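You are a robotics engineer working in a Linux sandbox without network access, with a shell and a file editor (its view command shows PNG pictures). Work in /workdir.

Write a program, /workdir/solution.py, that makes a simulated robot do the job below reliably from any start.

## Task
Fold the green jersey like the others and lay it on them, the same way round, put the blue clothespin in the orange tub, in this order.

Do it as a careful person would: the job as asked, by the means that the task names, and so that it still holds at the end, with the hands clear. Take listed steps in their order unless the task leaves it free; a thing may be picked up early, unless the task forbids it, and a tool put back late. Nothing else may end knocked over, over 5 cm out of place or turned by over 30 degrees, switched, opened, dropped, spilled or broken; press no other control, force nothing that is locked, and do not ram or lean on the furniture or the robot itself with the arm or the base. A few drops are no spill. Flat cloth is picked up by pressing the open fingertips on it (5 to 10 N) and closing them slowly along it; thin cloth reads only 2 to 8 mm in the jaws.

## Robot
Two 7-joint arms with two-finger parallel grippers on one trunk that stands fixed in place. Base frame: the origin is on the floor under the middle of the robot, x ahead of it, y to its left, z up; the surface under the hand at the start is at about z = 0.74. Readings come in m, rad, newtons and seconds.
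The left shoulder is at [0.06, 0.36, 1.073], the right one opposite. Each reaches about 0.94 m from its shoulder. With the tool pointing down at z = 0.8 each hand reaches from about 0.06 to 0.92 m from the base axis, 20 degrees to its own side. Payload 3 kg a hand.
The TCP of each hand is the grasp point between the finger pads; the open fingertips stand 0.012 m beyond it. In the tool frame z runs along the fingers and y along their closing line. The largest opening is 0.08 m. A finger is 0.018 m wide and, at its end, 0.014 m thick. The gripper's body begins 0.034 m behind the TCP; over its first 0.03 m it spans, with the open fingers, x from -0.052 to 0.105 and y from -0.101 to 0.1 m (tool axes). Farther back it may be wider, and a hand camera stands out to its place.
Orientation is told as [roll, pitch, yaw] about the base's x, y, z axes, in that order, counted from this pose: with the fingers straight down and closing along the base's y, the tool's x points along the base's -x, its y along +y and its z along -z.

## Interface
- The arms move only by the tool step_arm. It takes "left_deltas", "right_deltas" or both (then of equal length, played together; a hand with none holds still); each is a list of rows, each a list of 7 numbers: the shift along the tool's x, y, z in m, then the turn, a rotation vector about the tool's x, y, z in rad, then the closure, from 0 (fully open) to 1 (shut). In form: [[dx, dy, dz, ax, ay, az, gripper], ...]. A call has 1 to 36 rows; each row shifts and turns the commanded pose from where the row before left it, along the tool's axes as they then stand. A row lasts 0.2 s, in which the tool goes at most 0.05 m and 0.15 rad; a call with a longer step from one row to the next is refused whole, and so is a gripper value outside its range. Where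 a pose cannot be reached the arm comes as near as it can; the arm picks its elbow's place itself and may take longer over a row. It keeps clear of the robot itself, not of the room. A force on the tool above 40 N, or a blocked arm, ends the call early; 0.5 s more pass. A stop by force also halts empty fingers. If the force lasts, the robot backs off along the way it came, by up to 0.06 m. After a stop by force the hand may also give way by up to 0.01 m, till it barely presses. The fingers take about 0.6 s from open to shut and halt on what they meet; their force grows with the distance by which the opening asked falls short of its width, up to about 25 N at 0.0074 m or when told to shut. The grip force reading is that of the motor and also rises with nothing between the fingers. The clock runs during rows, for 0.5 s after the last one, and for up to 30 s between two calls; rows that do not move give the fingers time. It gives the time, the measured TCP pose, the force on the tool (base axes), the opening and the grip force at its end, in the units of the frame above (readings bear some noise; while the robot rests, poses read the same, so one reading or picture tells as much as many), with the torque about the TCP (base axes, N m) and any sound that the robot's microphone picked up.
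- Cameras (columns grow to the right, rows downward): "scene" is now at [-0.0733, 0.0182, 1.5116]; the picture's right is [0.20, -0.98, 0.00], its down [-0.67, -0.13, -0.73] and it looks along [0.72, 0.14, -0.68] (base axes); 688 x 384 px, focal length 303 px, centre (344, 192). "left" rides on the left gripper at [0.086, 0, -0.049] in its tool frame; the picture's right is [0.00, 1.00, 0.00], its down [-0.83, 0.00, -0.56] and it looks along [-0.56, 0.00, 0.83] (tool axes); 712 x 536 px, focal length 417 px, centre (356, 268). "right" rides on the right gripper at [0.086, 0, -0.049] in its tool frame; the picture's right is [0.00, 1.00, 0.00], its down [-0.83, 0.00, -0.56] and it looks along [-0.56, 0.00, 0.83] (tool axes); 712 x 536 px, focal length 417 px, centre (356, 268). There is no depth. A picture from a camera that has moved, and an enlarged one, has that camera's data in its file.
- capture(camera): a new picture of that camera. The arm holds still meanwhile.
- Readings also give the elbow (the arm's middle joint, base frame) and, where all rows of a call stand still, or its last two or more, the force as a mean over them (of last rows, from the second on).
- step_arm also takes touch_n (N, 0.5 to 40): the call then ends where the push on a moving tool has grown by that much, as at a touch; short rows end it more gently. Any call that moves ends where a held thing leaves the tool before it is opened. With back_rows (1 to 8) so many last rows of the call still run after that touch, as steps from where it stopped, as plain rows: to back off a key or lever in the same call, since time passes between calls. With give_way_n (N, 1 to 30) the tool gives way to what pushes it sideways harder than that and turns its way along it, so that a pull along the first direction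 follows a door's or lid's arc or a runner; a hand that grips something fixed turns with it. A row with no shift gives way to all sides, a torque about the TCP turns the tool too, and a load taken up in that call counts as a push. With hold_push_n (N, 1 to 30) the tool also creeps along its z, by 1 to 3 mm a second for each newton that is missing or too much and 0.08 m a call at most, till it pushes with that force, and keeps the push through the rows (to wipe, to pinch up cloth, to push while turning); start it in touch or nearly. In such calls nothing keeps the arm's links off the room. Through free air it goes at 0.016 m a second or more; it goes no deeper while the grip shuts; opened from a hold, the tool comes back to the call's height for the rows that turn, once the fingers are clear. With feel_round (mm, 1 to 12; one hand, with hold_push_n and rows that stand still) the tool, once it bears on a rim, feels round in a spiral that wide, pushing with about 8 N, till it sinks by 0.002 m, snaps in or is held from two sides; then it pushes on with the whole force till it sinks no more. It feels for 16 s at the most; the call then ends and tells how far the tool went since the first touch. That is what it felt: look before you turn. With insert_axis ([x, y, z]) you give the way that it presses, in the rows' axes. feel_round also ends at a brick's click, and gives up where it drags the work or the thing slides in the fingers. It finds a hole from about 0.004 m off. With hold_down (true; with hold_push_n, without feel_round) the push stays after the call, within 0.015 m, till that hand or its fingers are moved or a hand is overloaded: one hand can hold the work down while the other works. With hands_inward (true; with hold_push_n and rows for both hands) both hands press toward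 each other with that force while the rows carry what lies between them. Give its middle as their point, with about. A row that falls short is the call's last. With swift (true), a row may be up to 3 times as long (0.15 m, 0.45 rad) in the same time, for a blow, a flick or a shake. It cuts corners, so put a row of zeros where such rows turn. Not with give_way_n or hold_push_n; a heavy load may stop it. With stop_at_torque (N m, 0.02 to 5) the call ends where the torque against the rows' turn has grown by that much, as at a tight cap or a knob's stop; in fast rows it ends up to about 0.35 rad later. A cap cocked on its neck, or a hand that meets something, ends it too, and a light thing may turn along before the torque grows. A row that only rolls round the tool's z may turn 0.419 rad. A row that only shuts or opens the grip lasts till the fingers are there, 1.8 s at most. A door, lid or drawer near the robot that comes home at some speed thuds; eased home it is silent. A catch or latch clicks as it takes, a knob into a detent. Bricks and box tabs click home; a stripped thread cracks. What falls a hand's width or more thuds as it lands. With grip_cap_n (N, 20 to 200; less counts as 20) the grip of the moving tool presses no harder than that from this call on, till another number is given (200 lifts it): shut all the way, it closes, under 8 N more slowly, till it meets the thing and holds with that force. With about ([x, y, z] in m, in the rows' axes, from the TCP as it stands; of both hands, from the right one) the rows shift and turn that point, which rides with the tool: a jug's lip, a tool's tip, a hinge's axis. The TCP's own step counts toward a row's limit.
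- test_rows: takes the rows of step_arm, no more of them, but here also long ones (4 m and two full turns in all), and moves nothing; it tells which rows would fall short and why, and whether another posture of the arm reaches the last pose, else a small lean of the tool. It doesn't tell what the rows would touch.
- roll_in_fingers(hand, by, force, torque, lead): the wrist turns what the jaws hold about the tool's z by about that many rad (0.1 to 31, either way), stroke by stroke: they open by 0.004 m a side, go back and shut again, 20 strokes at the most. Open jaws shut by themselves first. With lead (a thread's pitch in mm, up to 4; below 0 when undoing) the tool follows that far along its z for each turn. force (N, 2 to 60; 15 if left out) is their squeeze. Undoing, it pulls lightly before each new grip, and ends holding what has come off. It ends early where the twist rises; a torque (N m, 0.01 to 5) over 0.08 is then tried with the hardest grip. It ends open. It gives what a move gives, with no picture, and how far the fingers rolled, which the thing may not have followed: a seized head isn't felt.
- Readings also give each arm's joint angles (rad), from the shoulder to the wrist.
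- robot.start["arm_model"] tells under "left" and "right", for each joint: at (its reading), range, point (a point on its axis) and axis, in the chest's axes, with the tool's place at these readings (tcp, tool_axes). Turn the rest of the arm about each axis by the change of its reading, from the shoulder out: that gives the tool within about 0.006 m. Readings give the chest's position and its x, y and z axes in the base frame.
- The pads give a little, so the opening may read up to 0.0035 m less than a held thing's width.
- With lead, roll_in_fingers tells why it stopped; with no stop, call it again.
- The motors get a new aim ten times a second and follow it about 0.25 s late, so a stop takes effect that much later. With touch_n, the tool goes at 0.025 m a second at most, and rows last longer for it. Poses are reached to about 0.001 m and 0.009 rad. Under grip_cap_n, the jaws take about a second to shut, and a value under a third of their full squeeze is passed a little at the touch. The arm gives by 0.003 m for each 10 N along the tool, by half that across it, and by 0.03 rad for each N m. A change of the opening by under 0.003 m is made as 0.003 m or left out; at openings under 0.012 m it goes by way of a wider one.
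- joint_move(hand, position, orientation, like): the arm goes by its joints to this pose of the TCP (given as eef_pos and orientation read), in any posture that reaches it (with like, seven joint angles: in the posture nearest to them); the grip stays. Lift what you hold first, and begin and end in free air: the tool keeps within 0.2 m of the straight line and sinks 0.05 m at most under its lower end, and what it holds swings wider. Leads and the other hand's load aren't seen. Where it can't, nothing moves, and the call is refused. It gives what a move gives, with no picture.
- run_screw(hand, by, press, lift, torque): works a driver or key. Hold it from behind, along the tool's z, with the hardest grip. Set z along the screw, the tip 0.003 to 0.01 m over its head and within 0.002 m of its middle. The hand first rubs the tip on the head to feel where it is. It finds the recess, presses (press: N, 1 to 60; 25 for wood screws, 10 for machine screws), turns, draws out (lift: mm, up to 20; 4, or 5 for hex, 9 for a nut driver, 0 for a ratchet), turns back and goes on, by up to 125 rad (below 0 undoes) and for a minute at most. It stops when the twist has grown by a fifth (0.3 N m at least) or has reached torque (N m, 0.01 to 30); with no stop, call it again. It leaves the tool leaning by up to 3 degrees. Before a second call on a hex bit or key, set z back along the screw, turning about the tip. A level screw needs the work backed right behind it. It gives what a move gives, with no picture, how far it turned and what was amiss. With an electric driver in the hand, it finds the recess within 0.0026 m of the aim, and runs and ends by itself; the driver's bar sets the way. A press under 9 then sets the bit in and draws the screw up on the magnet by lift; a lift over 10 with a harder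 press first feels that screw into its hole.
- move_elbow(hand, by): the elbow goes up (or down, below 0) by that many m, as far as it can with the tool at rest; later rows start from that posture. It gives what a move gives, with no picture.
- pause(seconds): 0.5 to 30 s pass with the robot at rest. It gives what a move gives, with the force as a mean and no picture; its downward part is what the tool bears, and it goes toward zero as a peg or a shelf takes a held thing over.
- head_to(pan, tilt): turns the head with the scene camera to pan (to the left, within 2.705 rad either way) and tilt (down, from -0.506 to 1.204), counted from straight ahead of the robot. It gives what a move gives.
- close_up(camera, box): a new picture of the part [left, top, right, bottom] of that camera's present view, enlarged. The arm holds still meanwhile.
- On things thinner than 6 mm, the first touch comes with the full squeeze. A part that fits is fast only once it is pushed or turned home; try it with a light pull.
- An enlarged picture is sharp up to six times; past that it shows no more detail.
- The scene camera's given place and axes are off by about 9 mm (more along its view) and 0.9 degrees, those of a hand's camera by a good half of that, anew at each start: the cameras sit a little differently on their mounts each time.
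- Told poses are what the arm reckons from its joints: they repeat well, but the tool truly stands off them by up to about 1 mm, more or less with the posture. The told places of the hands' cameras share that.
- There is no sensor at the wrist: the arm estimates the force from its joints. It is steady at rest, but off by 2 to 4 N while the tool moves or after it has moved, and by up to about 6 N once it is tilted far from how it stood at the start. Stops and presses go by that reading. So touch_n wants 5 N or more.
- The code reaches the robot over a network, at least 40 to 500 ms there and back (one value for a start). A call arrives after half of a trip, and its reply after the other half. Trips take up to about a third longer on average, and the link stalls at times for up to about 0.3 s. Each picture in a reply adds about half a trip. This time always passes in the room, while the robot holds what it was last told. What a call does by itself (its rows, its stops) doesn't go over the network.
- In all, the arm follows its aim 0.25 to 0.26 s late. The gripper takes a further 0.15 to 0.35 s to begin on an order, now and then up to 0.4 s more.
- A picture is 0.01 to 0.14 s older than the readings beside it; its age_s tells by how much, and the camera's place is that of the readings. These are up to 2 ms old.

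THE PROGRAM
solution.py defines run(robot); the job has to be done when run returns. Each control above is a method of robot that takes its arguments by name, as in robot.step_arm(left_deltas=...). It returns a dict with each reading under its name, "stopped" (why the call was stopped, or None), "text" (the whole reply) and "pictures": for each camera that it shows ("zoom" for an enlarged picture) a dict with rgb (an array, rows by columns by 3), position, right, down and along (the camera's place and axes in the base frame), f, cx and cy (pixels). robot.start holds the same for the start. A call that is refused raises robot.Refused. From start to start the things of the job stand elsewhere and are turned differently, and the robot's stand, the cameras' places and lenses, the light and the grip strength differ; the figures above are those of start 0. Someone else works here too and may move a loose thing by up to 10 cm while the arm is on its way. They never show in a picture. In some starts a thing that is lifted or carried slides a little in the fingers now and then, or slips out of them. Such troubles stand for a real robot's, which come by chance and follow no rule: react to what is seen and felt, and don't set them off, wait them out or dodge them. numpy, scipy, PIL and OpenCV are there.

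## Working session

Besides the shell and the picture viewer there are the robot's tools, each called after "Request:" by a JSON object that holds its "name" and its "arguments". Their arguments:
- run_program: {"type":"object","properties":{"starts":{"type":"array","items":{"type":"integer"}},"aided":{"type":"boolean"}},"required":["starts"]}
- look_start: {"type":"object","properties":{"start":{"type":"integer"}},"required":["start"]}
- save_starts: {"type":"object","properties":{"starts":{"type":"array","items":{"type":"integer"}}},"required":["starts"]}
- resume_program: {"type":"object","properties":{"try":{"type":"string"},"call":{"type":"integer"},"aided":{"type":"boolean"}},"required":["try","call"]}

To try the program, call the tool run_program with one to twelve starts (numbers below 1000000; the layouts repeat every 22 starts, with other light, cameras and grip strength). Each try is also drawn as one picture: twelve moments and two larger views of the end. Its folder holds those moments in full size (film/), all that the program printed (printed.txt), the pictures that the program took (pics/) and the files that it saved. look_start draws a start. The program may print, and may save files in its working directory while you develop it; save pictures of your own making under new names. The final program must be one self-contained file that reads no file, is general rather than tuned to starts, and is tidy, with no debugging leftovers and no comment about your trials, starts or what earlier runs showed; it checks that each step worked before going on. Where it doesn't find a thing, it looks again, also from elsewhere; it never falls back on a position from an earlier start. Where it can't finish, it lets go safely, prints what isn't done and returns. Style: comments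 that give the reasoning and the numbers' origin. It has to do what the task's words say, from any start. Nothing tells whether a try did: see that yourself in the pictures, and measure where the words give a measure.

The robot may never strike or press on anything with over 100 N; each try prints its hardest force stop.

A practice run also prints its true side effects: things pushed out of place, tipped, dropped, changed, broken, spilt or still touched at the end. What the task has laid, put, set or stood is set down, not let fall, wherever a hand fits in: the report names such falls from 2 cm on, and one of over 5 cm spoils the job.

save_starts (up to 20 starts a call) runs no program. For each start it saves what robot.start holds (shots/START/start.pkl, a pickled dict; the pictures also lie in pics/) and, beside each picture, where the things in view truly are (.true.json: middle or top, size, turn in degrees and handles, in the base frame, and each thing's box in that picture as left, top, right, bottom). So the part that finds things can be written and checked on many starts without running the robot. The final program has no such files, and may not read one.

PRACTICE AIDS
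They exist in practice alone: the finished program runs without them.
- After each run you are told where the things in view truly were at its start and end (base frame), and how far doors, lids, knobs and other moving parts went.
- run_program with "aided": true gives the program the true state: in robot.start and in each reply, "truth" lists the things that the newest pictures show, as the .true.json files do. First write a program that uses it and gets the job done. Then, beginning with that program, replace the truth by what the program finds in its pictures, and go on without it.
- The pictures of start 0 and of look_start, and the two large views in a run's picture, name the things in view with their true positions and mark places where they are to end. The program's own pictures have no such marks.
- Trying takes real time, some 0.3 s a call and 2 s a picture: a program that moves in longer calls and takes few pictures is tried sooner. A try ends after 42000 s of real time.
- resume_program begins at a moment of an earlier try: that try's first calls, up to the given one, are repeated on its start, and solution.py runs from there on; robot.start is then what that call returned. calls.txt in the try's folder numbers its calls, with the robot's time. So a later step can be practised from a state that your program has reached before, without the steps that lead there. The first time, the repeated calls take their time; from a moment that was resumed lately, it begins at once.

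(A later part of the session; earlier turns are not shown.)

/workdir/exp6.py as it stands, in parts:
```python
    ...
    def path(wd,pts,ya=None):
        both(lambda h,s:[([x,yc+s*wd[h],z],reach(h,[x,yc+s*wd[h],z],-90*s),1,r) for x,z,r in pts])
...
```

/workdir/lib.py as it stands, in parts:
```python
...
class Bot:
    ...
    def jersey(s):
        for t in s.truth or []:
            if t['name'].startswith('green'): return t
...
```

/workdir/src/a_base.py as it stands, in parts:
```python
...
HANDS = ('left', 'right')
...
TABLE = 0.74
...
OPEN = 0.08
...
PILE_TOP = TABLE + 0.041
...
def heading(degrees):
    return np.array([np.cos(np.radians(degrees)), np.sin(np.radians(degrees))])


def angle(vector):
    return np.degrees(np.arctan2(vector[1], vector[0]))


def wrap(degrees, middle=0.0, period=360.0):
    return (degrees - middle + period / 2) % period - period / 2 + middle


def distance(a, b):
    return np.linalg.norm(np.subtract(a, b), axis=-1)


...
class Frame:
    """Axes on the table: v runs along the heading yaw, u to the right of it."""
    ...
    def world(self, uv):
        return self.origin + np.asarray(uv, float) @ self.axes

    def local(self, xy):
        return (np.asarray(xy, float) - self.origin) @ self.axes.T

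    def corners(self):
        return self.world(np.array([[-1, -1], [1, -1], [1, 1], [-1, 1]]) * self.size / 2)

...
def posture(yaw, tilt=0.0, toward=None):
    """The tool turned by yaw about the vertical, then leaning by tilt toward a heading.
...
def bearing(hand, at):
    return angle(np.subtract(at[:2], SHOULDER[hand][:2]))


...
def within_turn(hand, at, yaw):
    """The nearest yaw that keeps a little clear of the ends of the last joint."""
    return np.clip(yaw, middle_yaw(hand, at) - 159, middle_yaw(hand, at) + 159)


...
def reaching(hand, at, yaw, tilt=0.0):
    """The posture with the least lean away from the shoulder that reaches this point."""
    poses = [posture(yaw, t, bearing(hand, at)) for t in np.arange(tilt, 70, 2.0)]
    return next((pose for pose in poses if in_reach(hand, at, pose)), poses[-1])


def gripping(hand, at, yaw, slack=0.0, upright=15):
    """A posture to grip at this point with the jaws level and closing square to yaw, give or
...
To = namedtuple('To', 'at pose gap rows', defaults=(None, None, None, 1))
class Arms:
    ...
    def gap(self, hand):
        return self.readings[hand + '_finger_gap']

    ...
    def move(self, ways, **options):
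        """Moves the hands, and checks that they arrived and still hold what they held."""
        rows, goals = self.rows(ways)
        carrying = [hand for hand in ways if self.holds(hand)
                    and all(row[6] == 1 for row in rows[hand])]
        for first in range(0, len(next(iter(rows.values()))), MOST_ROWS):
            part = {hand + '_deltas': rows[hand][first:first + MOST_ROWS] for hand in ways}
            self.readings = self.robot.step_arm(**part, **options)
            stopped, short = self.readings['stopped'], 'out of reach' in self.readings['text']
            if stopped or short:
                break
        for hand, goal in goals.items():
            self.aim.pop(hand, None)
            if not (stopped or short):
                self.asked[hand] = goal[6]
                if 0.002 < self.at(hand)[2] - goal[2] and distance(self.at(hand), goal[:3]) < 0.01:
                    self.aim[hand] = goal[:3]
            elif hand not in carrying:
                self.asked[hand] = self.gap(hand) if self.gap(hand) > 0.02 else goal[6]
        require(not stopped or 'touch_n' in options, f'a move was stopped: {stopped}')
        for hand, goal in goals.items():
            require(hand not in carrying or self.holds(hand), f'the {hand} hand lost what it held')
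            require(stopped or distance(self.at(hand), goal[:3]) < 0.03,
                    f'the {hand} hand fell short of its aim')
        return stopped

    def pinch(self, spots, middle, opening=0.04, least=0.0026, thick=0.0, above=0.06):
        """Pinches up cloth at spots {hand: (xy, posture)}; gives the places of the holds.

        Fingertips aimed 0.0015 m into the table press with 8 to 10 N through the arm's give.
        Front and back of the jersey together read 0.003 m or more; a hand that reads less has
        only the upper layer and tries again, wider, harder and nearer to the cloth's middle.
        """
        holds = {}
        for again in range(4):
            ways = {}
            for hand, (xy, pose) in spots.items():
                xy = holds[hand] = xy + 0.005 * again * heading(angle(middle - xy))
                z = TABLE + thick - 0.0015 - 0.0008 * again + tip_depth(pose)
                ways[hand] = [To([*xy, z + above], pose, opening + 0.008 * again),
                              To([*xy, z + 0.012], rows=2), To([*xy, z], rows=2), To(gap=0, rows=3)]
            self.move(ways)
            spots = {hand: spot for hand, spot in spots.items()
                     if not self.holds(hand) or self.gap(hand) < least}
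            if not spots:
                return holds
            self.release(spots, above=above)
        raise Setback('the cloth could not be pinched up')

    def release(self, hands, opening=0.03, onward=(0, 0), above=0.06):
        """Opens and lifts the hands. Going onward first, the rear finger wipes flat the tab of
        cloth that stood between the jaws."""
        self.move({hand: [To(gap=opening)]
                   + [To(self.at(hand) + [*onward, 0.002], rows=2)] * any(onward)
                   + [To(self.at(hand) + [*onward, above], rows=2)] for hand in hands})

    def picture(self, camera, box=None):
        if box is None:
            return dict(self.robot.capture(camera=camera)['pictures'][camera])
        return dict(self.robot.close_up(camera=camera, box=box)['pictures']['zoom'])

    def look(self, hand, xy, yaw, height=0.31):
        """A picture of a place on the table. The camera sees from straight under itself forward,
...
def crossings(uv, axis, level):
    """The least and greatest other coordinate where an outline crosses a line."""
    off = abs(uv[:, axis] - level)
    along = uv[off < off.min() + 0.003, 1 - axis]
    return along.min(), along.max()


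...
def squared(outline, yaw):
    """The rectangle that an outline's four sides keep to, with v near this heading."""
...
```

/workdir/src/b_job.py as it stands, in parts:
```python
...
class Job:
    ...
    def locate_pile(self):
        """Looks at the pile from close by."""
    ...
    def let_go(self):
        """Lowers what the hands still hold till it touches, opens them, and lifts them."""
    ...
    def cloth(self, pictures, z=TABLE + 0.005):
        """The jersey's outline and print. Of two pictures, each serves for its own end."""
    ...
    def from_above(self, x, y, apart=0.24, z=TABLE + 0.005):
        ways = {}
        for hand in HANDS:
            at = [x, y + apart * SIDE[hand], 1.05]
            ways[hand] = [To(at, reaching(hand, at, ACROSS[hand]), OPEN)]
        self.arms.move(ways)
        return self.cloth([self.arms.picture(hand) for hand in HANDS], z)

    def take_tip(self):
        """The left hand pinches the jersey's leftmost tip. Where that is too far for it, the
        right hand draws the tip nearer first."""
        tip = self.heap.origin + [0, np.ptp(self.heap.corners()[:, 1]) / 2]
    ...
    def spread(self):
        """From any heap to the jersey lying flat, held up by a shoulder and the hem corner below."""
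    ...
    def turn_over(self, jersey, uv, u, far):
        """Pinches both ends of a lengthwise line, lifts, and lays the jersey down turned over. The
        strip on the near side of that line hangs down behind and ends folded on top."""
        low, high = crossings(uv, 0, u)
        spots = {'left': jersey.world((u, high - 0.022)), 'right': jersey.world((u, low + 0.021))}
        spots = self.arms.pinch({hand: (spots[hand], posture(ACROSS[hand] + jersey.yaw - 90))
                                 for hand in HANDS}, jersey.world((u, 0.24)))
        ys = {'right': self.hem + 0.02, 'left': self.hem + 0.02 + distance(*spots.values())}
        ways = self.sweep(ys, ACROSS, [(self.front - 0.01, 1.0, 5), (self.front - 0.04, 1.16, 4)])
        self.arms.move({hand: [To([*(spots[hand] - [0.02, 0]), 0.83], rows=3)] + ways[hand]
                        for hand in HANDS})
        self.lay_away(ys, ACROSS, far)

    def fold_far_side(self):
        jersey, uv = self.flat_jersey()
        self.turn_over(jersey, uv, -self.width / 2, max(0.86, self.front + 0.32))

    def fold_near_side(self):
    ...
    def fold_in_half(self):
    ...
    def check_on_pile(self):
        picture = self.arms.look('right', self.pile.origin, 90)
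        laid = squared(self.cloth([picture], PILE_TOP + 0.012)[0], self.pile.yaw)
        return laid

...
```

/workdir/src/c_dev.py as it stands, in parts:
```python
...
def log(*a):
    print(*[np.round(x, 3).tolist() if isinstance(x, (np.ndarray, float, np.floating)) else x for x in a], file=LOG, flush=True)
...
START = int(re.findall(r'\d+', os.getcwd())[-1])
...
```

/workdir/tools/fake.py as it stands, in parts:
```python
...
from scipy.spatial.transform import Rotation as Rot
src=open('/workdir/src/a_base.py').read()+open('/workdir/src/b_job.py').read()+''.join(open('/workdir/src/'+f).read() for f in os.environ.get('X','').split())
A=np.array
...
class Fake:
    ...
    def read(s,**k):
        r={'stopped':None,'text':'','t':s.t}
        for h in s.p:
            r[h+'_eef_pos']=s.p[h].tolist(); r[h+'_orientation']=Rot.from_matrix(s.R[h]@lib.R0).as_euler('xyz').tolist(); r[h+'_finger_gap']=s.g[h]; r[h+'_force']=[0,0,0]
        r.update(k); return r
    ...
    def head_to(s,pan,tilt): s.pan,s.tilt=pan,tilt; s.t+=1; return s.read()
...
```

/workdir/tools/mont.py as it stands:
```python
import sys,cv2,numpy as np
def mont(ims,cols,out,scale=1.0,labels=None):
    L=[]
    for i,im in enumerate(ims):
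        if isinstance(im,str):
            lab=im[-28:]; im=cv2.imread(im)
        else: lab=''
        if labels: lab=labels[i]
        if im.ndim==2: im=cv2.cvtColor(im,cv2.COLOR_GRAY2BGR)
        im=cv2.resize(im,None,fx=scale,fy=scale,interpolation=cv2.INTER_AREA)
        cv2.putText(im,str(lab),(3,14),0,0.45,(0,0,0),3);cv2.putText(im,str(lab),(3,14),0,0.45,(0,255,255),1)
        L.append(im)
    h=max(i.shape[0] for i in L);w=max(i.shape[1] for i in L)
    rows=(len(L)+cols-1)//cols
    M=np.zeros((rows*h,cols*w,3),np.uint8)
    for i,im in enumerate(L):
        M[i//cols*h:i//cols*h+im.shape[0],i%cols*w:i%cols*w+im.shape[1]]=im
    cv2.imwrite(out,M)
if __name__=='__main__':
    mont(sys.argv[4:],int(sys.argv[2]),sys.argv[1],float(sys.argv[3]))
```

View /workdir/view/a.png

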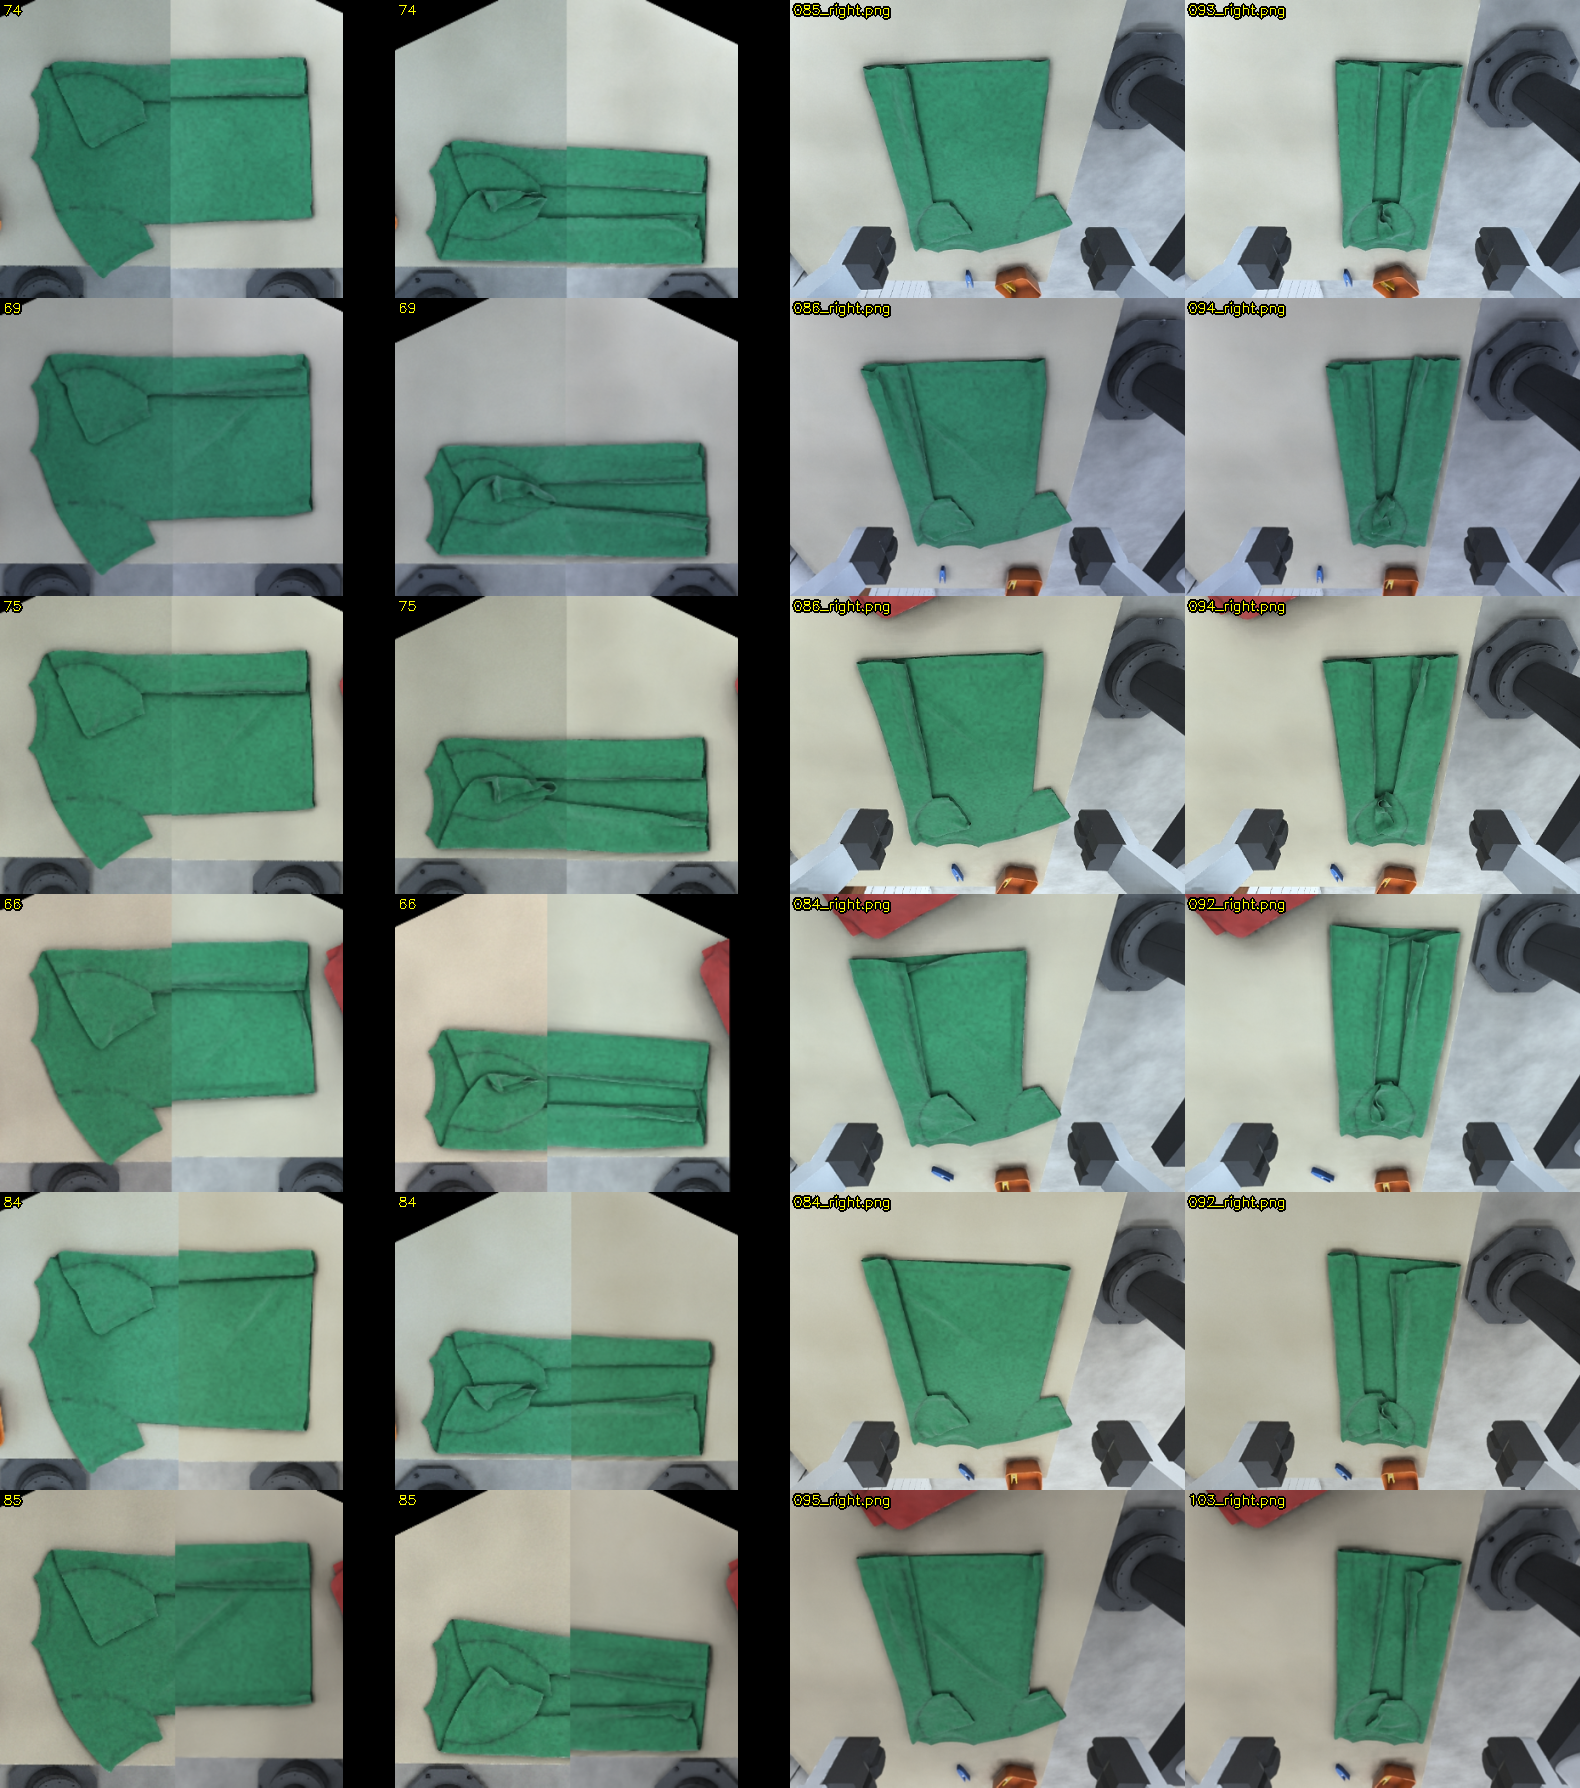

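```bash
cd /workdir; python3 - <<'E'
import sys,glob,re; sys.path.insert(0,'tools')
from mont import mont
import cv2
ims=[];labs=[]
for s in (74,69,72,75,66,84):
    d=f'runs/014_start{s}/'
    L=open(d+'log.txt').read()
    k=len(re.findall(r'capture right',L[:L.index('/hem_under_hands')]))+1
    r=sorted(glob.glob(d+'pics/*_right.png'))
    ims.append(cv2.imread(r[k])); labs.append(f'{s} '+r[k][-13:])
    ims.append(cv2.resize(cv2.imread(r[k+1])[0:330,140:580],(712,536))); labs.append(r[k+1][-13:])
mont(ims,4,'view/a.png',0.7,labs)
E
grep -A12 "hem_under_hands capture" runs/014_start75/log.txt | cut -c1-260; head -30 runs/014_start75/calls.txt | cut -c1-150
```

```text
#81 fold_in_half/hem_under_hands capture right real 7 t None
   hem_under_hands 0.172
#82 fold_in_half/through   real 183 t 196.4 | l n10 [0.7097, -0.0422, 0.7748] F[0.0, 1.9, 1.4] gap 0.006 q[0.2, 1.2, 0.7, 1.1, -0.7, 1.1, -2.3] | r n10 [0.5597, -0.0276, 0.7753] F[-0.8, 2.6, -1.1] gap 0.0036 q[1.3, 0.8, -0.7, 2.1, -1.1, 0.0, -1.3]
#83 fold_in_half/release   real 68 t 198.5 | l n5 [0.7096, -0.0723, 0.8341] F[-0.1, 1.3, -0.2] gap 0.03 q[0.2, 1.2, 0.7, 1.0, -0.7, 1.2, -2.3] | r n5 [0.5583, -0.0581, 0.8343] F[0.8, 1.9, -2.2] gap 0.0298 q[1.3, 0.6, -0.8, 2.2, -1.1, 0.1, -1.4]
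#84 _fold/fold_in_half   real 29 t 201.6 | l n8 [0.7104, 0.0954, 0.9802] F[-0.4, 0.5, -0.4] gap 0.03 q[-0.3, 0.7, 0.9, 1.5, -0.6, 1.2, -2.5] | r n8 [0.604, -0.2536, 1.0001] F[0.2, -0.4, -0.5] gap 0.0298 q[0.5, 0.1, -0.3, 2.1, 0.0, 0.9, -2.5]
#85 bundle/from_above   real 6 t 204.4 | l n11 [0.6332, 0.2458, 1.05] F[-0.1, -1.6, -0.6] gap 0.0799 q[-0.5, 0.2, 0.8, 2.0, -0.1, 1.1, -1.3] | r n11 [0.6343, -0.1544, 1.0491] F[0.7, -0.5, 1.0] gap 0.0799 q[0.7, 0.2, -0.3, 1.9, 0.1, 1.1, -1.3]
#86 bundle/from_above capture left real 2 t None
#87 bundle/from_above capture right real 2 t None
   J {'own_corners': [[0.645, -0.075, 0.757], [0.584, -0.08, 0.754], [0.611, -0.029, 0.745], [0.581, -0.014, 0.754]], 'neck': [0.618, -0.023, 0.783], 'top_z': 0.798, 'lies_open': 0.25}
   squared F(0.627,0.027 -93.4 0.198x0.235)
#88 slide/rest   real 6 t 208.1 | l n12 [0.551, 0.4007, 1.1704] F[0.6, 0.1, 1.6] gap 0.0799 q[-0.8, -0.3, 0.6, 2.1, 0.2, 1.3, -0.2]
#89 locate_pile/look   real 6 t 210.5 | r n9 [0.7687, -0.5162, 1.051] F[0.0, 0.3, 0.1] gap 0.0799 q[0.1, 0.6, -0.5, 1.3, 0.3, 1.3, -1.9]
#90 locate_pile/look capture right real 3 t None
1 2.6 s step_arm
2 3.8 s head_to
3 3.9 s close_up
4 5.2 s head_to
5 5.4 s close_up
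6 9.2 s step_arm
7 9.3 s capture
8 11.7 s step_arm
9 11.8 s capture
10 15.8 s step_arm
11 18.3 s step_arm
12 18.5 s capture
13 19.5 s step_arm
14 19.6 s capture
15 21.0 s step_arm
16 23.3 s step_arm
17 26.0 s step_arm
18 29.2 s step_arm
19 31.1 s step_arm
20 32.3 s step_arm
21 32.5 s capture
22 37.0 s step_arm
23 37.2 s capture
24 38.2 s step_arm
25 38.4 s capture
26 39.7 s step_arm
27 42.1 s step_arm
28 44.7 s step_arm
29 47.7 s step_arm
30 49.6 s step_arm
```

View /workdir/view/a.png

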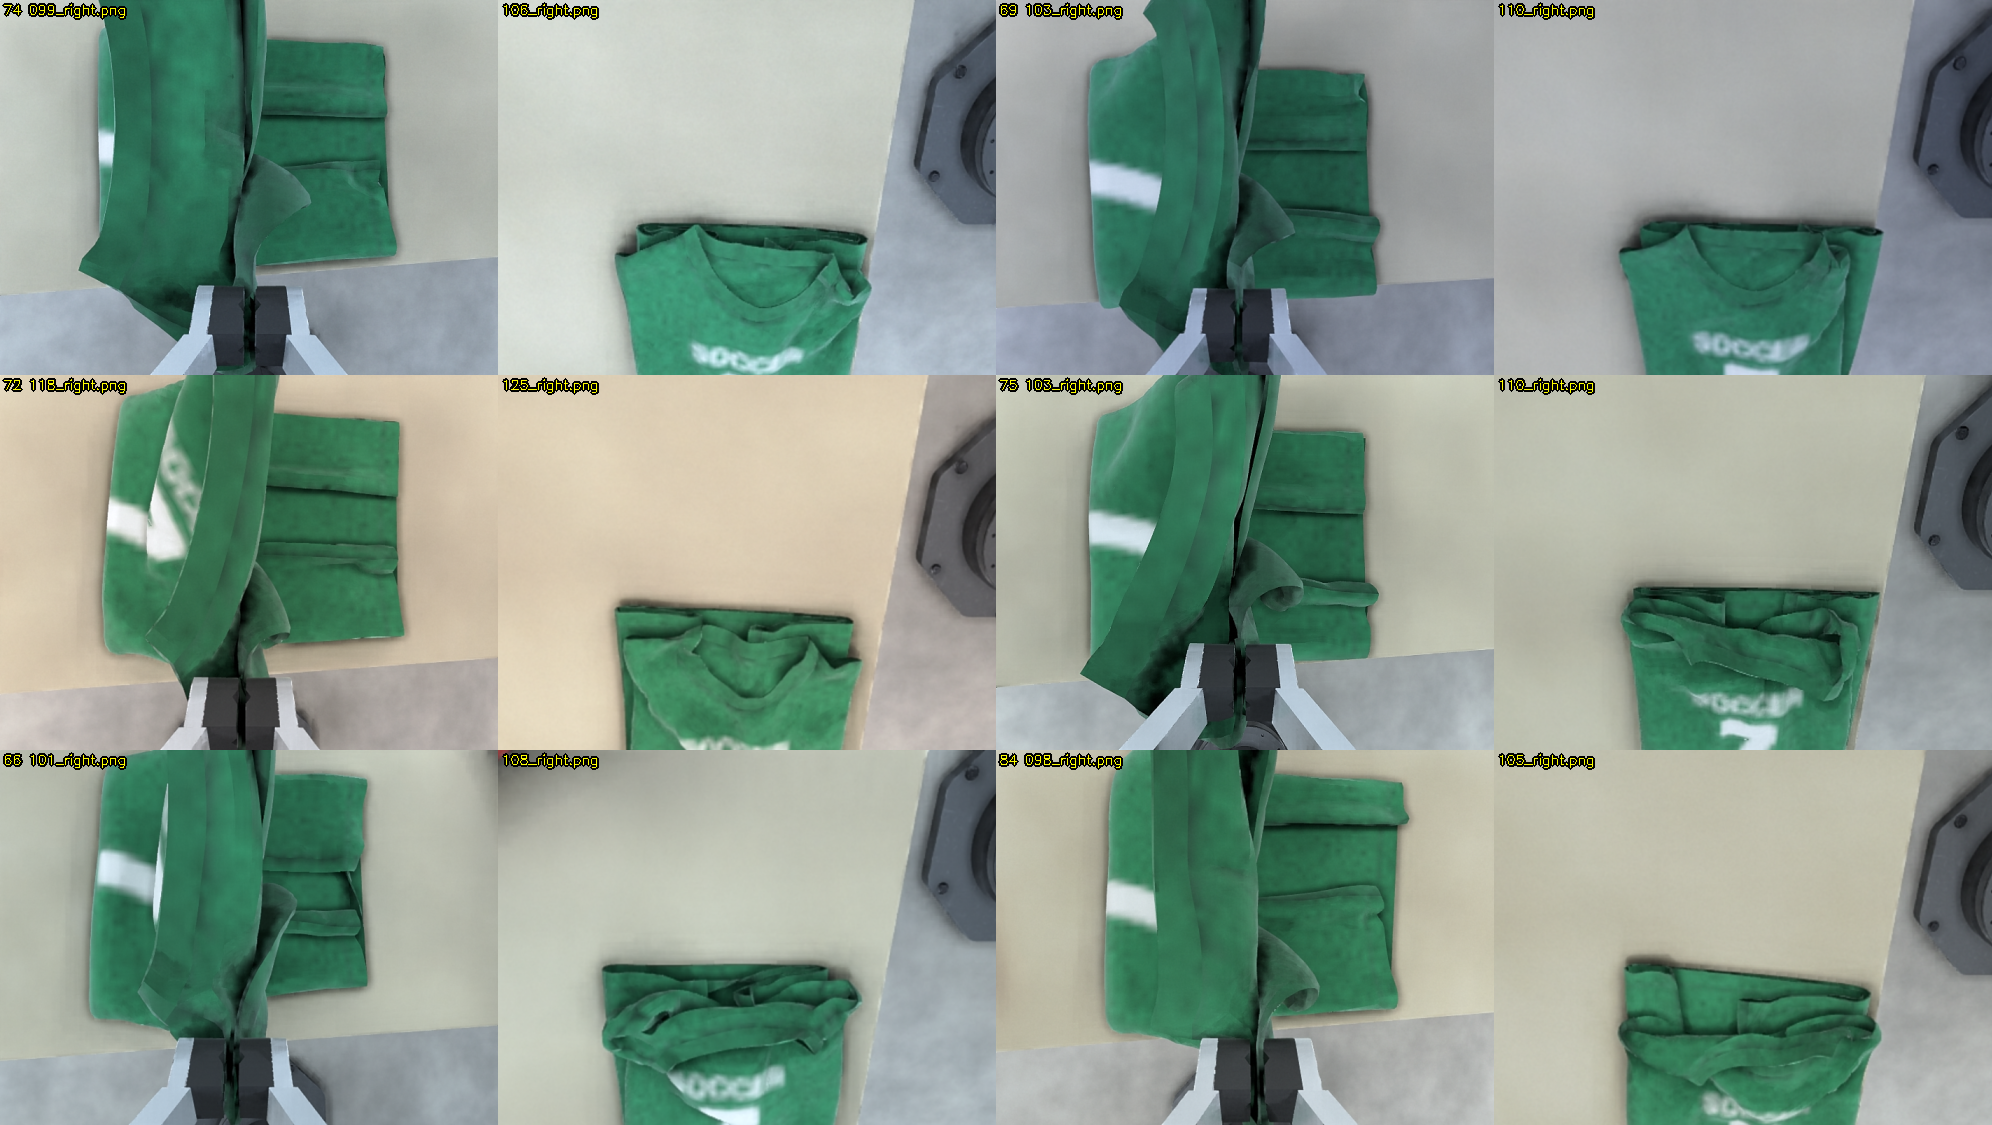

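```bash
cd /workdir; for s in 74 69 70 82 72 271 85 75 66 84 68; do echo "== $s $(grep -h '   hold' runs/014_start$s/log.txt)"; grep -h "slide/pinch\|hang/pinch" runs/014_start$s/log.txt | sed 's/q\[[^]]*\]//g' | cut -c1-250; done; for s in 66 84 85 74 69; do grep -B3 -A1 "fold_near_side/pinch" runs/014_start$s/log.txt | grep "match\|SOFT" | head -2; done; python3 - <<'E'
import sys,glob,re; sys.path.insert(0,'tools')
from mont import mont
import cv2
ims=sorted(glob.glob('runs/014_start83/top*'))[-5:]+sorted(glob.glob('runs/014_start85/top*'))[2:5]
ims+=[glob.glob(f'runs/014_start{s}/top*check*')[0] for s in (69,271,85,74)]
mont(ims,4,'view/a.png',1.5)
E
```

```text
== 74    hold [0.087, -0.025] turn 109.313
#90 slide/pinch   real 260 t 201.9 | r n10 [0.5373, 0.0405, 0.7597] F[1.4, 1.0, 14.3] gap 0.007 
== 69    hold [0.085, -0.012] turn 104.779
#92 slide/pinch   real 302 t 225.6 | r n10 [0.5352, 0.0436, 0.7589] F[3.6, 2.4, 14.5] gap 0.0079 
== 70    hold [0.076, 0.0] turn 92.467 -86.631 5.836
#90 hang/pinch   real 300 t 200.9 | r n10 [0.5462, 0.0001, 0.7606] F[3.5, -0.7, 17.0] gap 0.0081 
== 82    hold [0.0, -0.102] turn 76.988 -3.366 73.621
#90 hang/pinch   real 274 t 204.4 | r n10 [0.6495, 0.1242, 0.7578] F[0.5, -1.5, 8.5] gap 0.0077 
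== 72    hold [0.0, -0.084] turn 83.25 -4.034 79.215
#105 hang/pinch   real 95 t 243.5 | r n10 [0.6475, 0.0958, 0.7587] F[0.4, 0.7, 10.8] gap 0.008 
== 271    hold [0.089, -0.025] turn 112.112
#100 slide/pinch   real 297 t 230.1 | r n10 [0.5509, 0.0517, 0.7606] F[0.6, 0.7, 15.3] gap 0.0084 
== 85    hold [0.096, -0.026] turn 101.481
#101 slide/pinch   real 337 t 218.5 | r n10 [0.5377, 0.0249, 0.7599] F[1.6, 2.0, 15.9] gap 0.0067 
== 75    hold [0.083, -0.013] turn 109.435
#92 slide/pinch   real 313 t 224.8 | r n10 [0.548, 0.0474, 0.7591] F[1.4, 1.2, 13.9] gap 0.0084 
== 66    hold [0.087, -0.016] turn 107.453
#90 slide/pinch   real 301 t 210.6 | r n10 [0.5624, 0.103, 0.7596] F[1.3, 1.8, 14.0] gap 0.0086 
== 84    hold [0.09, 0.0] turn 110.285 -94.256 16.029
#90 hang/pinch   real 263 t 195.9 | r n10 [0.5361, 0.0232, 0.7596] F[4.0, -2.7, 13.6] gap 0.0084 
== 68    hold [0.085, 0.053] turn 61.764
#90 slide/pinch   real 134 t 202.3 | r n10 [0.5486, -0.0476, 0.7609] F[-1.3, 0.3, 4.8] gap 0.0148  !! stopped in row 9 (right hand): the held thing left the tool; the commanded pose is now the measured one ['stopped in row 9 (right hand): the held th
   match (F(0.804,-0.099 91.9), np.float64(0.8876404494382022))
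SOFT the first side fold is crooked
   match (F(0.733,-0.280 85.4), np.float64(0.8313253012048193))
SOFT the first side fold is crooked
   match (F(0.781,-0.225 90.9), np.float64(0.8715953307392996))
SOFT the first side fold is crooked
   match (F(0.771,-0.269 90.6), np.float64(0.8705882352941177))
   match (F(0.772,-0.237 89.6), np.float64(0.9140625))
```

View /workdir/view/a.png

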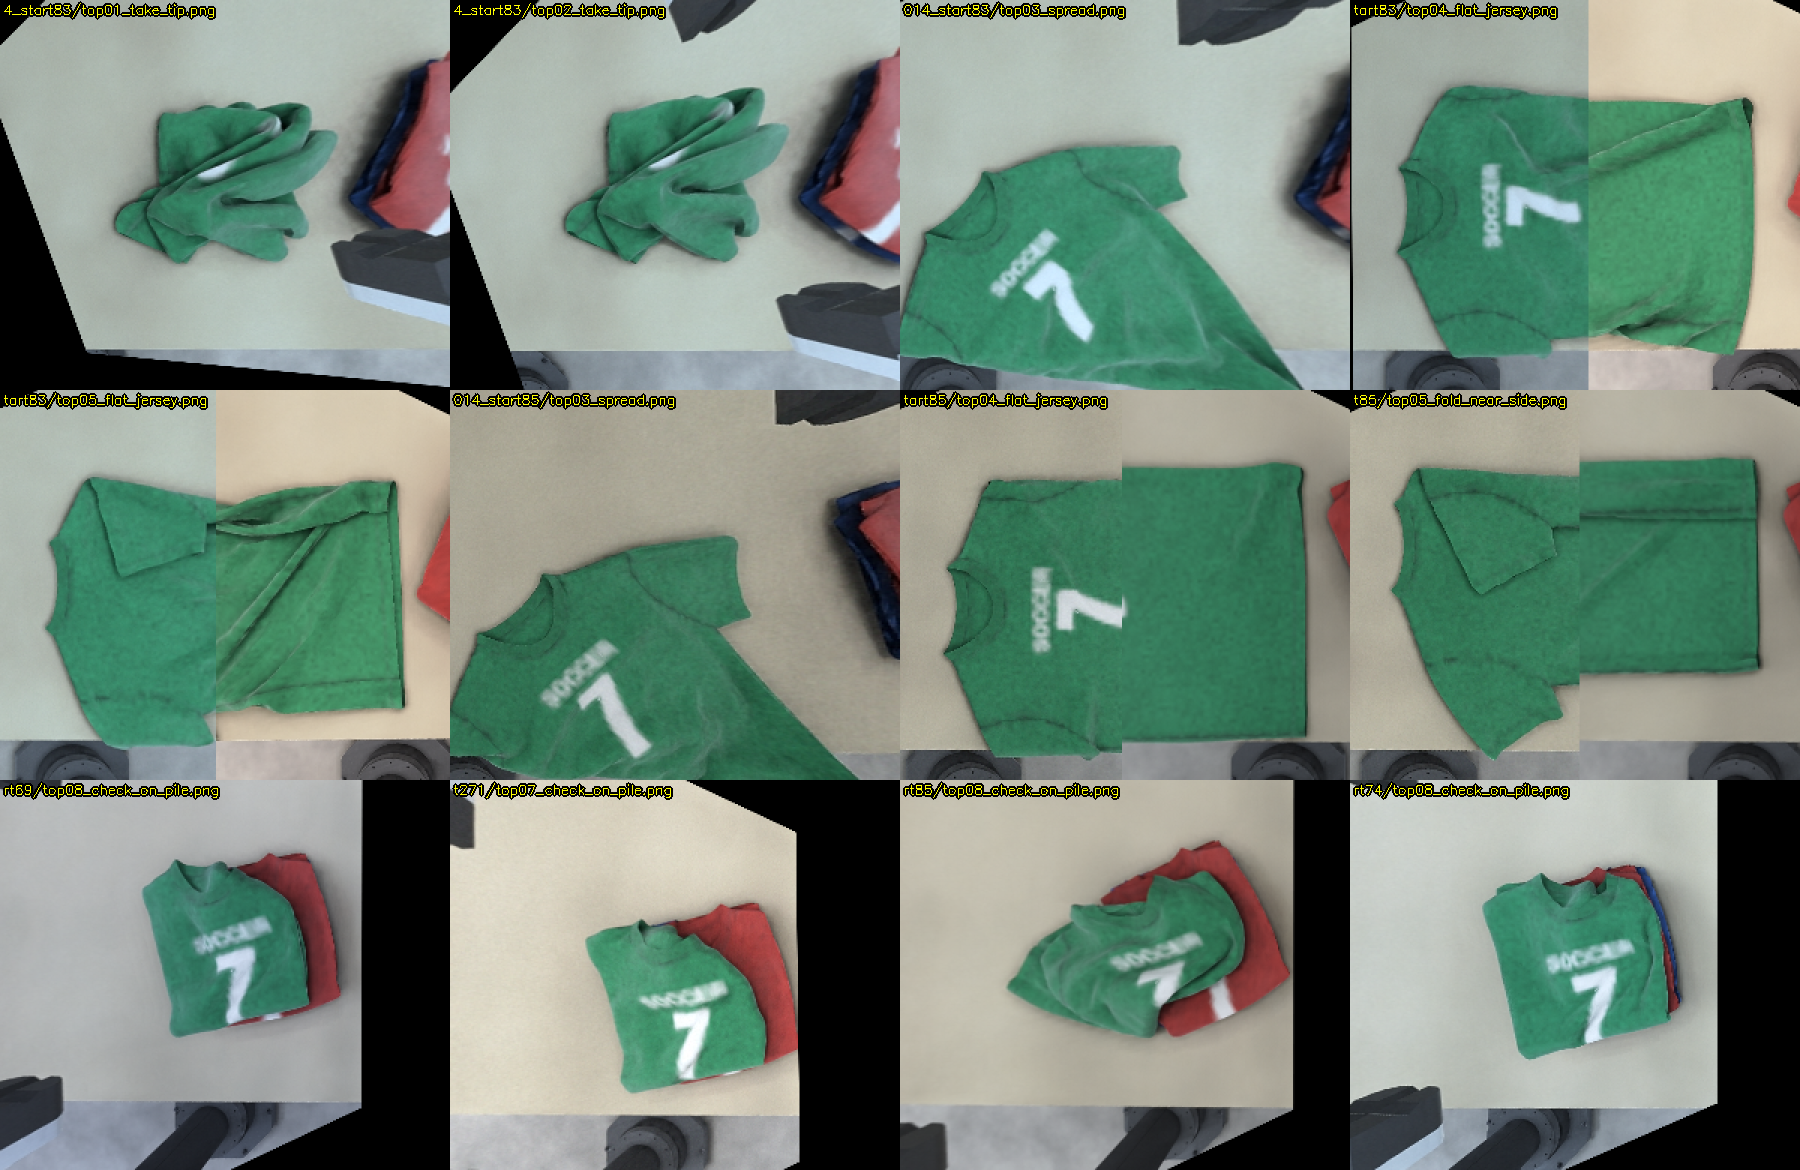

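```bash
cd /workdir; cp -r src src_014; python3 - <<'E'
import re
p='src/a_base.py'; s=open(p).read()
s=s.replace("""            stopped, short = self.readings['stopped'], 'out of reach' in self.readings['text']
            if stopped or short:
                break
""","""            stopped, short = self.readings['stopped'], 'out of reach' in self.readings['text']
            if stopped or short:
                break
        if stopped and not carrying and 'left the tool' in stopped:
            stopped, short = None, True     # cloth sprang out of the closing jaws
""")
s=s.replace("""            spots = {hand: spot for hand, spot in spots.items()
                     if not self.holds(hand) or self.gap(hand) < least}""","""            spots = {hand: spot for hand, spot in spots.items()
                     if not (self.holds(hand) and least <= self.gap(hand) < 0.013)}""")
s=s.replace("""    def picture(self, camera, box=None):""","""    def wipe(self, hand, start, end, z, pose=None, opening=None):
        \"\"\"Draws the fingertips along just over the cloth, which flips a folded-back end out.\"\"\"
        self.move({hand: [To([*start, z + 0.05], pose, opening), To([*start, z], rows=2),
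                          To([*end, z], rows=5), To([*end, z + 0.05], rows=2)]})

    def picture(self, camera, box=None):""")
open(p,'w').write(s)
p='src/b_job.py'; s=open(p).read()
s=s.replace("""        low, high = crossings(uv, 0, u)
        spots = {'left': jersey.world((u, high - 0.022))""","""        low, high = crossings(uv, 0, u)
        require(high - low > 0.35, 'the jersey does not lie spread out')
        spots = {'left': jersey.world((u, high - 0.022))""")
s=s.replace("""        self.arms.move(ways)
        self.arms.release(HANDS, onward=(0.035, 0))
""","""        self.arms.move(ways)
        self.free_sleeve()

    def free_sleeve(self):
        self.arms.release(HANDS, onward=(0.035, 0))
""")
open(p,'w').write(s)
E
cat > src/e_var.py <<'E'

# ---- variants
_require = require
def require(ok, msg):
    if 'fold' in msg and not ok: log('SOFT', msg)
    else: _require(ok, msg)
if 'log' not in globals(): log = print
_edge = edge_line
def edge_line(uv, side, low, high):
    r = _edge(uv, side, low, high)
    if high == 0.41: log('   crease', np.array(r))
    return r
#     hold v, rise, overshoot
VAR = {2: (0.075, 0.075, 0), 11: (0.075, 0.10, 0), 17: (0.075, 0.13, 0), 6: (0.075, 0.10, 0), 1: (0.075, 0.13, 0), 16: (0.075, 0.075, 0),
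       9: (0.075, 0.10, 0), 7: (0.075, 0.13, 0), 5: (-0.085, 0.10, 0), 15: (-0.085, 0.13, 0), 18: (0.045, 0.16, 0), 8: (0.01, 0.16, 0.06)}.get(START % 22, (0.075, 0.11, 0))
def snap(self):
    xy = self.arms.at('right')[:2] + [0, 0.07]
    self.robot.head_to(pan=float(np.arctan2(xy[1], xy[0] + 0.07)), tilt=0.68)
    self.arms.picture('scene', [234, 132, 454, 262])
def side_view(self):
    at = np.array([0.46, max(-0.10, self.pile.origin[1] + 0.45), 0.92])
    way = angle(self.pile.world((-0.1, 0)) - at[:2])
    with suppress(Setback): self.arms.move({'left': [To([0.5, 0.25, 1.0], posture(way), OPEN), To(at, posture(way, 32))]})
def shots(self):
    snap(self); self.arms.picture('left')
def _free(self):
    at = self.arms.at('left')
    if START % 2:
        self.arms.move({'left': [To(gap=0.03), To(at + [0.01, 0, -0.004]), To(at + [0.07, 0, -0.004], rows=3), To(at + [0.07, 0, 0.06], rows=2)],
                        'right': [To(gap=0.03), To(), To(self.arms.at('right') + [0.045, 0, 0]), To(self.arms.at('right') + [0.045, 0, 0.06])]})
    else:
        self.arms.release(HANDS, onward=(0.035, 0))
        self.arms.wipe('left', at[:2] - [0.055, 0], at[:2] + [0.05, 0], 0.769, opening=0.01)
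Job.free_sleeve = _free
def pivot_of(bundle, hold):
    return -hold * np.sum(bundle.size ** 2) / 12 / np.sum(hold ** 2)
def slide(self, bundle, v, rise, over):
    pile = self.pile; hold = np.array([bundle.size[0] / 2 - 0.016, v]); pivot = pivot_of(bundle, hold)
    goal = Frame(pile.world(np.array([0.004, 0]) + over * heading(25)), pile.yaw)
    arm, spot = distance(hold, pivot), bundle.world(hold)
    p0, p1 = bundle.world(pivot), goal.world(pivot)
    way = angle(p1 - p0); first, last = wrap(angle(spot - p0), way), wrap(angle(goal.world(hold) - p1), way)
    log('   hold', hold, 'turns', way - first, last - way)
    # the pivot's track: a bend at each end, straight between
    poses = []
    def bend(a, b, run):
        n = int(abs(b - a) / 7) + 1; hs = a + (b - a) * np.arange(1, n + 1) / n
        return [(h, run / n * heading(h - (b - a) / n / 2)) for h in hs]
    for _ in range(4):
        b0, b1 = bend(first, way, np.clip(distance(p0, p1) - 0.33, 0, 0.06)), bend(way, last, 0.001 * abs(last - way))
        rest = p1 - p0 - sum(d for _, d in b0 + b1); way = angle(rest)
    n = int(np.linalg.norm(rest) / 0.02) + 1
    p, path = p0, []
    for h, d in b0 + [(way, rest / n)] * n + b1:
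        p = p + d; path.append((p + arm * heading(h), h - first))
    end = np.r_[goal.world(hold), PILE_TOP + 0.02]
    turn = last - first
    yaw1 = wrap(pile.yaw, bearing('right', end), 180)
    yaw0 = within_turn('right', spot, wrap(bundle.yaw, yaw1 - turn, 180))
    self.arms.move({'right': [To([*spot, 0.93], posture(yaw0), 0.045)]})
    self.arms.pinch({'right': (spot, posture(yaw0))}, bundle.origin, 0.045, 0.005, 0.002)
    ways, ins = [To([*spot, TABLE + 0.022], rows=2)], [-1]
    left = np.r_[np.cumsum([distance(a[0], b[0]) for a, b in zip(path, path[1:])][::-1])[::-1], 0]
    for (xy, turned), togo in zip(path, left):
        inside = pile.local(xy)[0] + pile.size[0] / 2
        z = np.interp(inside, [-0.11, -0.02], [TABLE + 0.024, TABLE + rise])
        z = min(z, end[2] + 0.5 * togo + 2.5 * togo ** 2)
        ways.append(To([*xy, z], reaching('right', [*xy, z], yaw0 + turned))); ins.append(inside)
    cuts = sorted({0, len(ways)} | {next(i for i, w in enumerate(ins) if w > d and i > len(b0) - 2) + 1 for d in (-0.02, 0.05, 0.12, 0.175)})
    for a, b in zip(cuts, cuts[1:]):
        self.arms.move({'right': ways[a:b]})
        if a == 0: side_view(self)
        shots(self)
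    self.arms.release(['right'], 0.04, 0.025 * pile.axes[0])
def tug(self, laid):
    pile = self.pile; goal = Frame(pile.origin, pile.yaw, laid.size); half = laid.size / 2 - 0.016
    now = distance(laid.corners(), goal.corners()).max()
    holds = [(np.array([s * half[0], v]), 0) for s in (-1, 1) for v in np.linspace(-0.09, 0.075, 12)] + [(np.array([u, -half[1]]), 1) for u in np.linspace(-0.07, 0.07, 9)]
    best = None
    for hold, k in holds:
        pivot = pivot_of(laid, hold); spot, end = laid.world(hold), goal.world(hold)
        if (end - spot) @ heading(angle(spot - laid.origin)) < -0.002: continue
        yaw = laid.yaw + wrap(angle(end - laid.world(pivot)) - angle(spot - laid.world(pivot)))
        after = Frame(end - Frame((0, 0), yaw).world(hold), yaw, laid.size)
        pose = gripping('right', [*spot, PILE_TOP + 0.013], laid.yaw + 90 * k, 20)
        miss = distance(after.corners(), goal.corners()).max()
        if pose is not None and (best is None or miss < best[0]): best = miss, hold, k, spot, end, pose
    log('TUG', now, *(best[:2] if best else ()))
    if now < 0.011 or best is None or best[0] > now - 0.004: return False
    miss, hold, k, spot, end, pose = best
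    out = np.sign(hold[k]) * laid.axes[k]; end = end + 0.003 * out
    self.arms.move({'right': [To([*spot, 0.93], pose, 0.04)]})
    self.arms.pinch({'right': (spot, pose)}, laid.origin, 0.04, 0.004, PILE_TOP - TABLE + 0.002)
    self.arms.move({'right': [To([*spot, PILE_TOP + 0.024], rows=2), To([*end, PILE_TOP + 0.024], rows=3 + int(distance(spot, end) / 0.015))]})
    self.arms.release(['right'], 0.04, 0.025 * out)
    return True
def _fold(self):
    self.width = self.pile.size[0] + 0.004
    log('PLAN', VAR, 'hem', self.hem, 'front', self.front, 'ends', np.array(self.ends), 'pile', self.pile)
    try:
        self.spread(); self.fold_far_side(); self.fold_near_side()
        bundle = self.fold_in_half()
        self.arms.rest(['left'])
        self.arms.wipe('right', bundle.world((0, bundle.size[1] / 2 - 0.115)), bundle.world((0, bundle.size[1] / 2 + 0.01)), 0.779, posture(bundle.yaw + 180), OPEN)
        bundle = squared(self.cloth([self.arms.look('right', bundle.origin, 90)], TABLE + 0.012)[0], bundle.yaw)
        self.locate_pile()
        slide(self, bundle, *VAR)
        for again in range(3):
            laid = self.check_on_pile(); shots(self)
            log('LAID', self.pile.local(laid.origin), wrap(laid.yaw - self.pile.yaw), laid.size, self.pile.size)
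            log('PILE', [(k[7:11], t['centre'], t['yaw']) for k, t in getattr(self.robot, 'truth', {}).items() if 'folded' in k])
            if again == 2 or not tug(self, laid): break
    except Setback:
        self.let_go()
    self.arms.rest()
    self.heap = None
Job.fold_and_lay = _fold
E
./make.sh c_dev.py e_var.py; cat make.sh; X=e_var.py python3 tools/fake.py 2 11 17 6 1 16 9 7 5 15 18 8 13 | grep -v "parked\|^PLAN\|^PILE\|^LAID\|crease" | cut -c1-170 | head -70
```

```text
1394 /workdir/solution.py
#!/bin/sh
# make.sh [extra files]: solution.py = core (+ development parts)
cd /workdir/src && cat a_base.py b_job.py "$@" > /workdir/solution.py && python3 -m py_compile /workdir/solution.py && wc -l /workdir/solution.py
   hold [0.088 0.075] turns 58.02886717343779 10.96616851565011
== 2 t 233 hem -0.240 front 0.509 ends [-0.79  0.49] pile [ 0.773 -0.421] -21 tub off 0.000 pin [-0.011 -0.002]
   hold [0.088 0.075] turns 68.0928727501138 5.866666351785909
== 11 t 234 hem -0.203 front 0.509 ends [-0.68  0.59] pile [ 0.84  -0.362] -16 tub off 0.000 pin [-0.011 -0.002]
   hold [0.088 0.075] turns 53.79538345154428 6.108233918653866
== 17 t 235 hem -0.168 front 0.509 ends [-0.69  0.58] pile [ 0.73  -0.341] -30 tub off 0.000 pin [-0.011  0.002]
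   hold [0.088 0.075] turns 49.814588759542644 30.173776551862233
== 6 t 240 hem -0.275 front 0.509 ends [-0.89  0.39] pile [ 0.726 -0.521] -10 tub off 0.000 pin [-0.008 -0.008]
   hold [0.088 0.075] turns 43.983364299069834 43.90815203711344
== 1 t 244 hem -0.120 front 0.509 ends [-0.59  0.69] pile [ 0.697 -0.255] -2 tub off 0.005 pin [-0.011 -0.002]
   hold [0.089 0.075] turns 50.32155217603639 39.67844782396364
== 16 t 240 hem -0.240 front 0.510 ends [-0.79  0.49] pile [ 0.738 -0.541] 0 tub off 0.000 pin [-0.011  0.002]
   hold [0.089 0.075] turns 52.64217374531846 53.29542940025314
== 9 t 237 hem -0.240 front 0.510 ends [-0.79  0.49] pile [ 0.767 -0.419] 16 tub off 0.000 pin [-0.011  0.002]
   hold [0.088 0.075] turns 44.122759969188394 58.76898045196688
== 7 t 234 hem -0.240 front 0.509 ends [-0.79  0.49] pile [ 0.692 -0.51 ] 13 tub off 0.000 pin [-0.011  0.001]
   hold [ 0.08853983 -0.085     ] turns 140.7510237517775 -21.306808550322614
== 5 t 230 hem -0.240 front 0.509 ends [-0.79  0.48] pile [ 0.716 -0.479] 30 tub off 0.000 pin [-0.011 -0.002]
   hold [ 0.089 -0.085] turns 143.15112548166292 -29.585467001830693
Not done: put the tub back; put the clothespin in the tub (the orange tub was not found).
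== 15 t 245 hem -0.276 front 0.510 ends [-0.89  0.38] pile [ 0.749 -0.64 ] 24 tub off 0.000 pin [-0.144 -0.247]
   hold [0.088 0.045] turns 54.884286484637684 53.55066374479904
== 18 t 241 hem -0.276 front 0.509 ends [-0.89  0.38] pile [ 0.688 -0.547] 18 tub off 0.000 pin [ 0.002 -0.033]
   hold [0.088 0.01 ] turns 86.20198833238291 22.978406222617707
== 8 t 234 hem -0.276 front 0.509 ends [-0.89  0.38] pile [ 0.751 -0.652] 19 tub off 0.000 pin [-0.011 -0.002]
   hold [0.088 0.075] turns 60.31897520130961 -0.39151284500616157
== 13 t 281 hem -0.340 front 0.509 ends [-1.09  0.18] pile [ 0.841 -0.746] -30 tub off 0.005 pin [-0.011  0.012]
```

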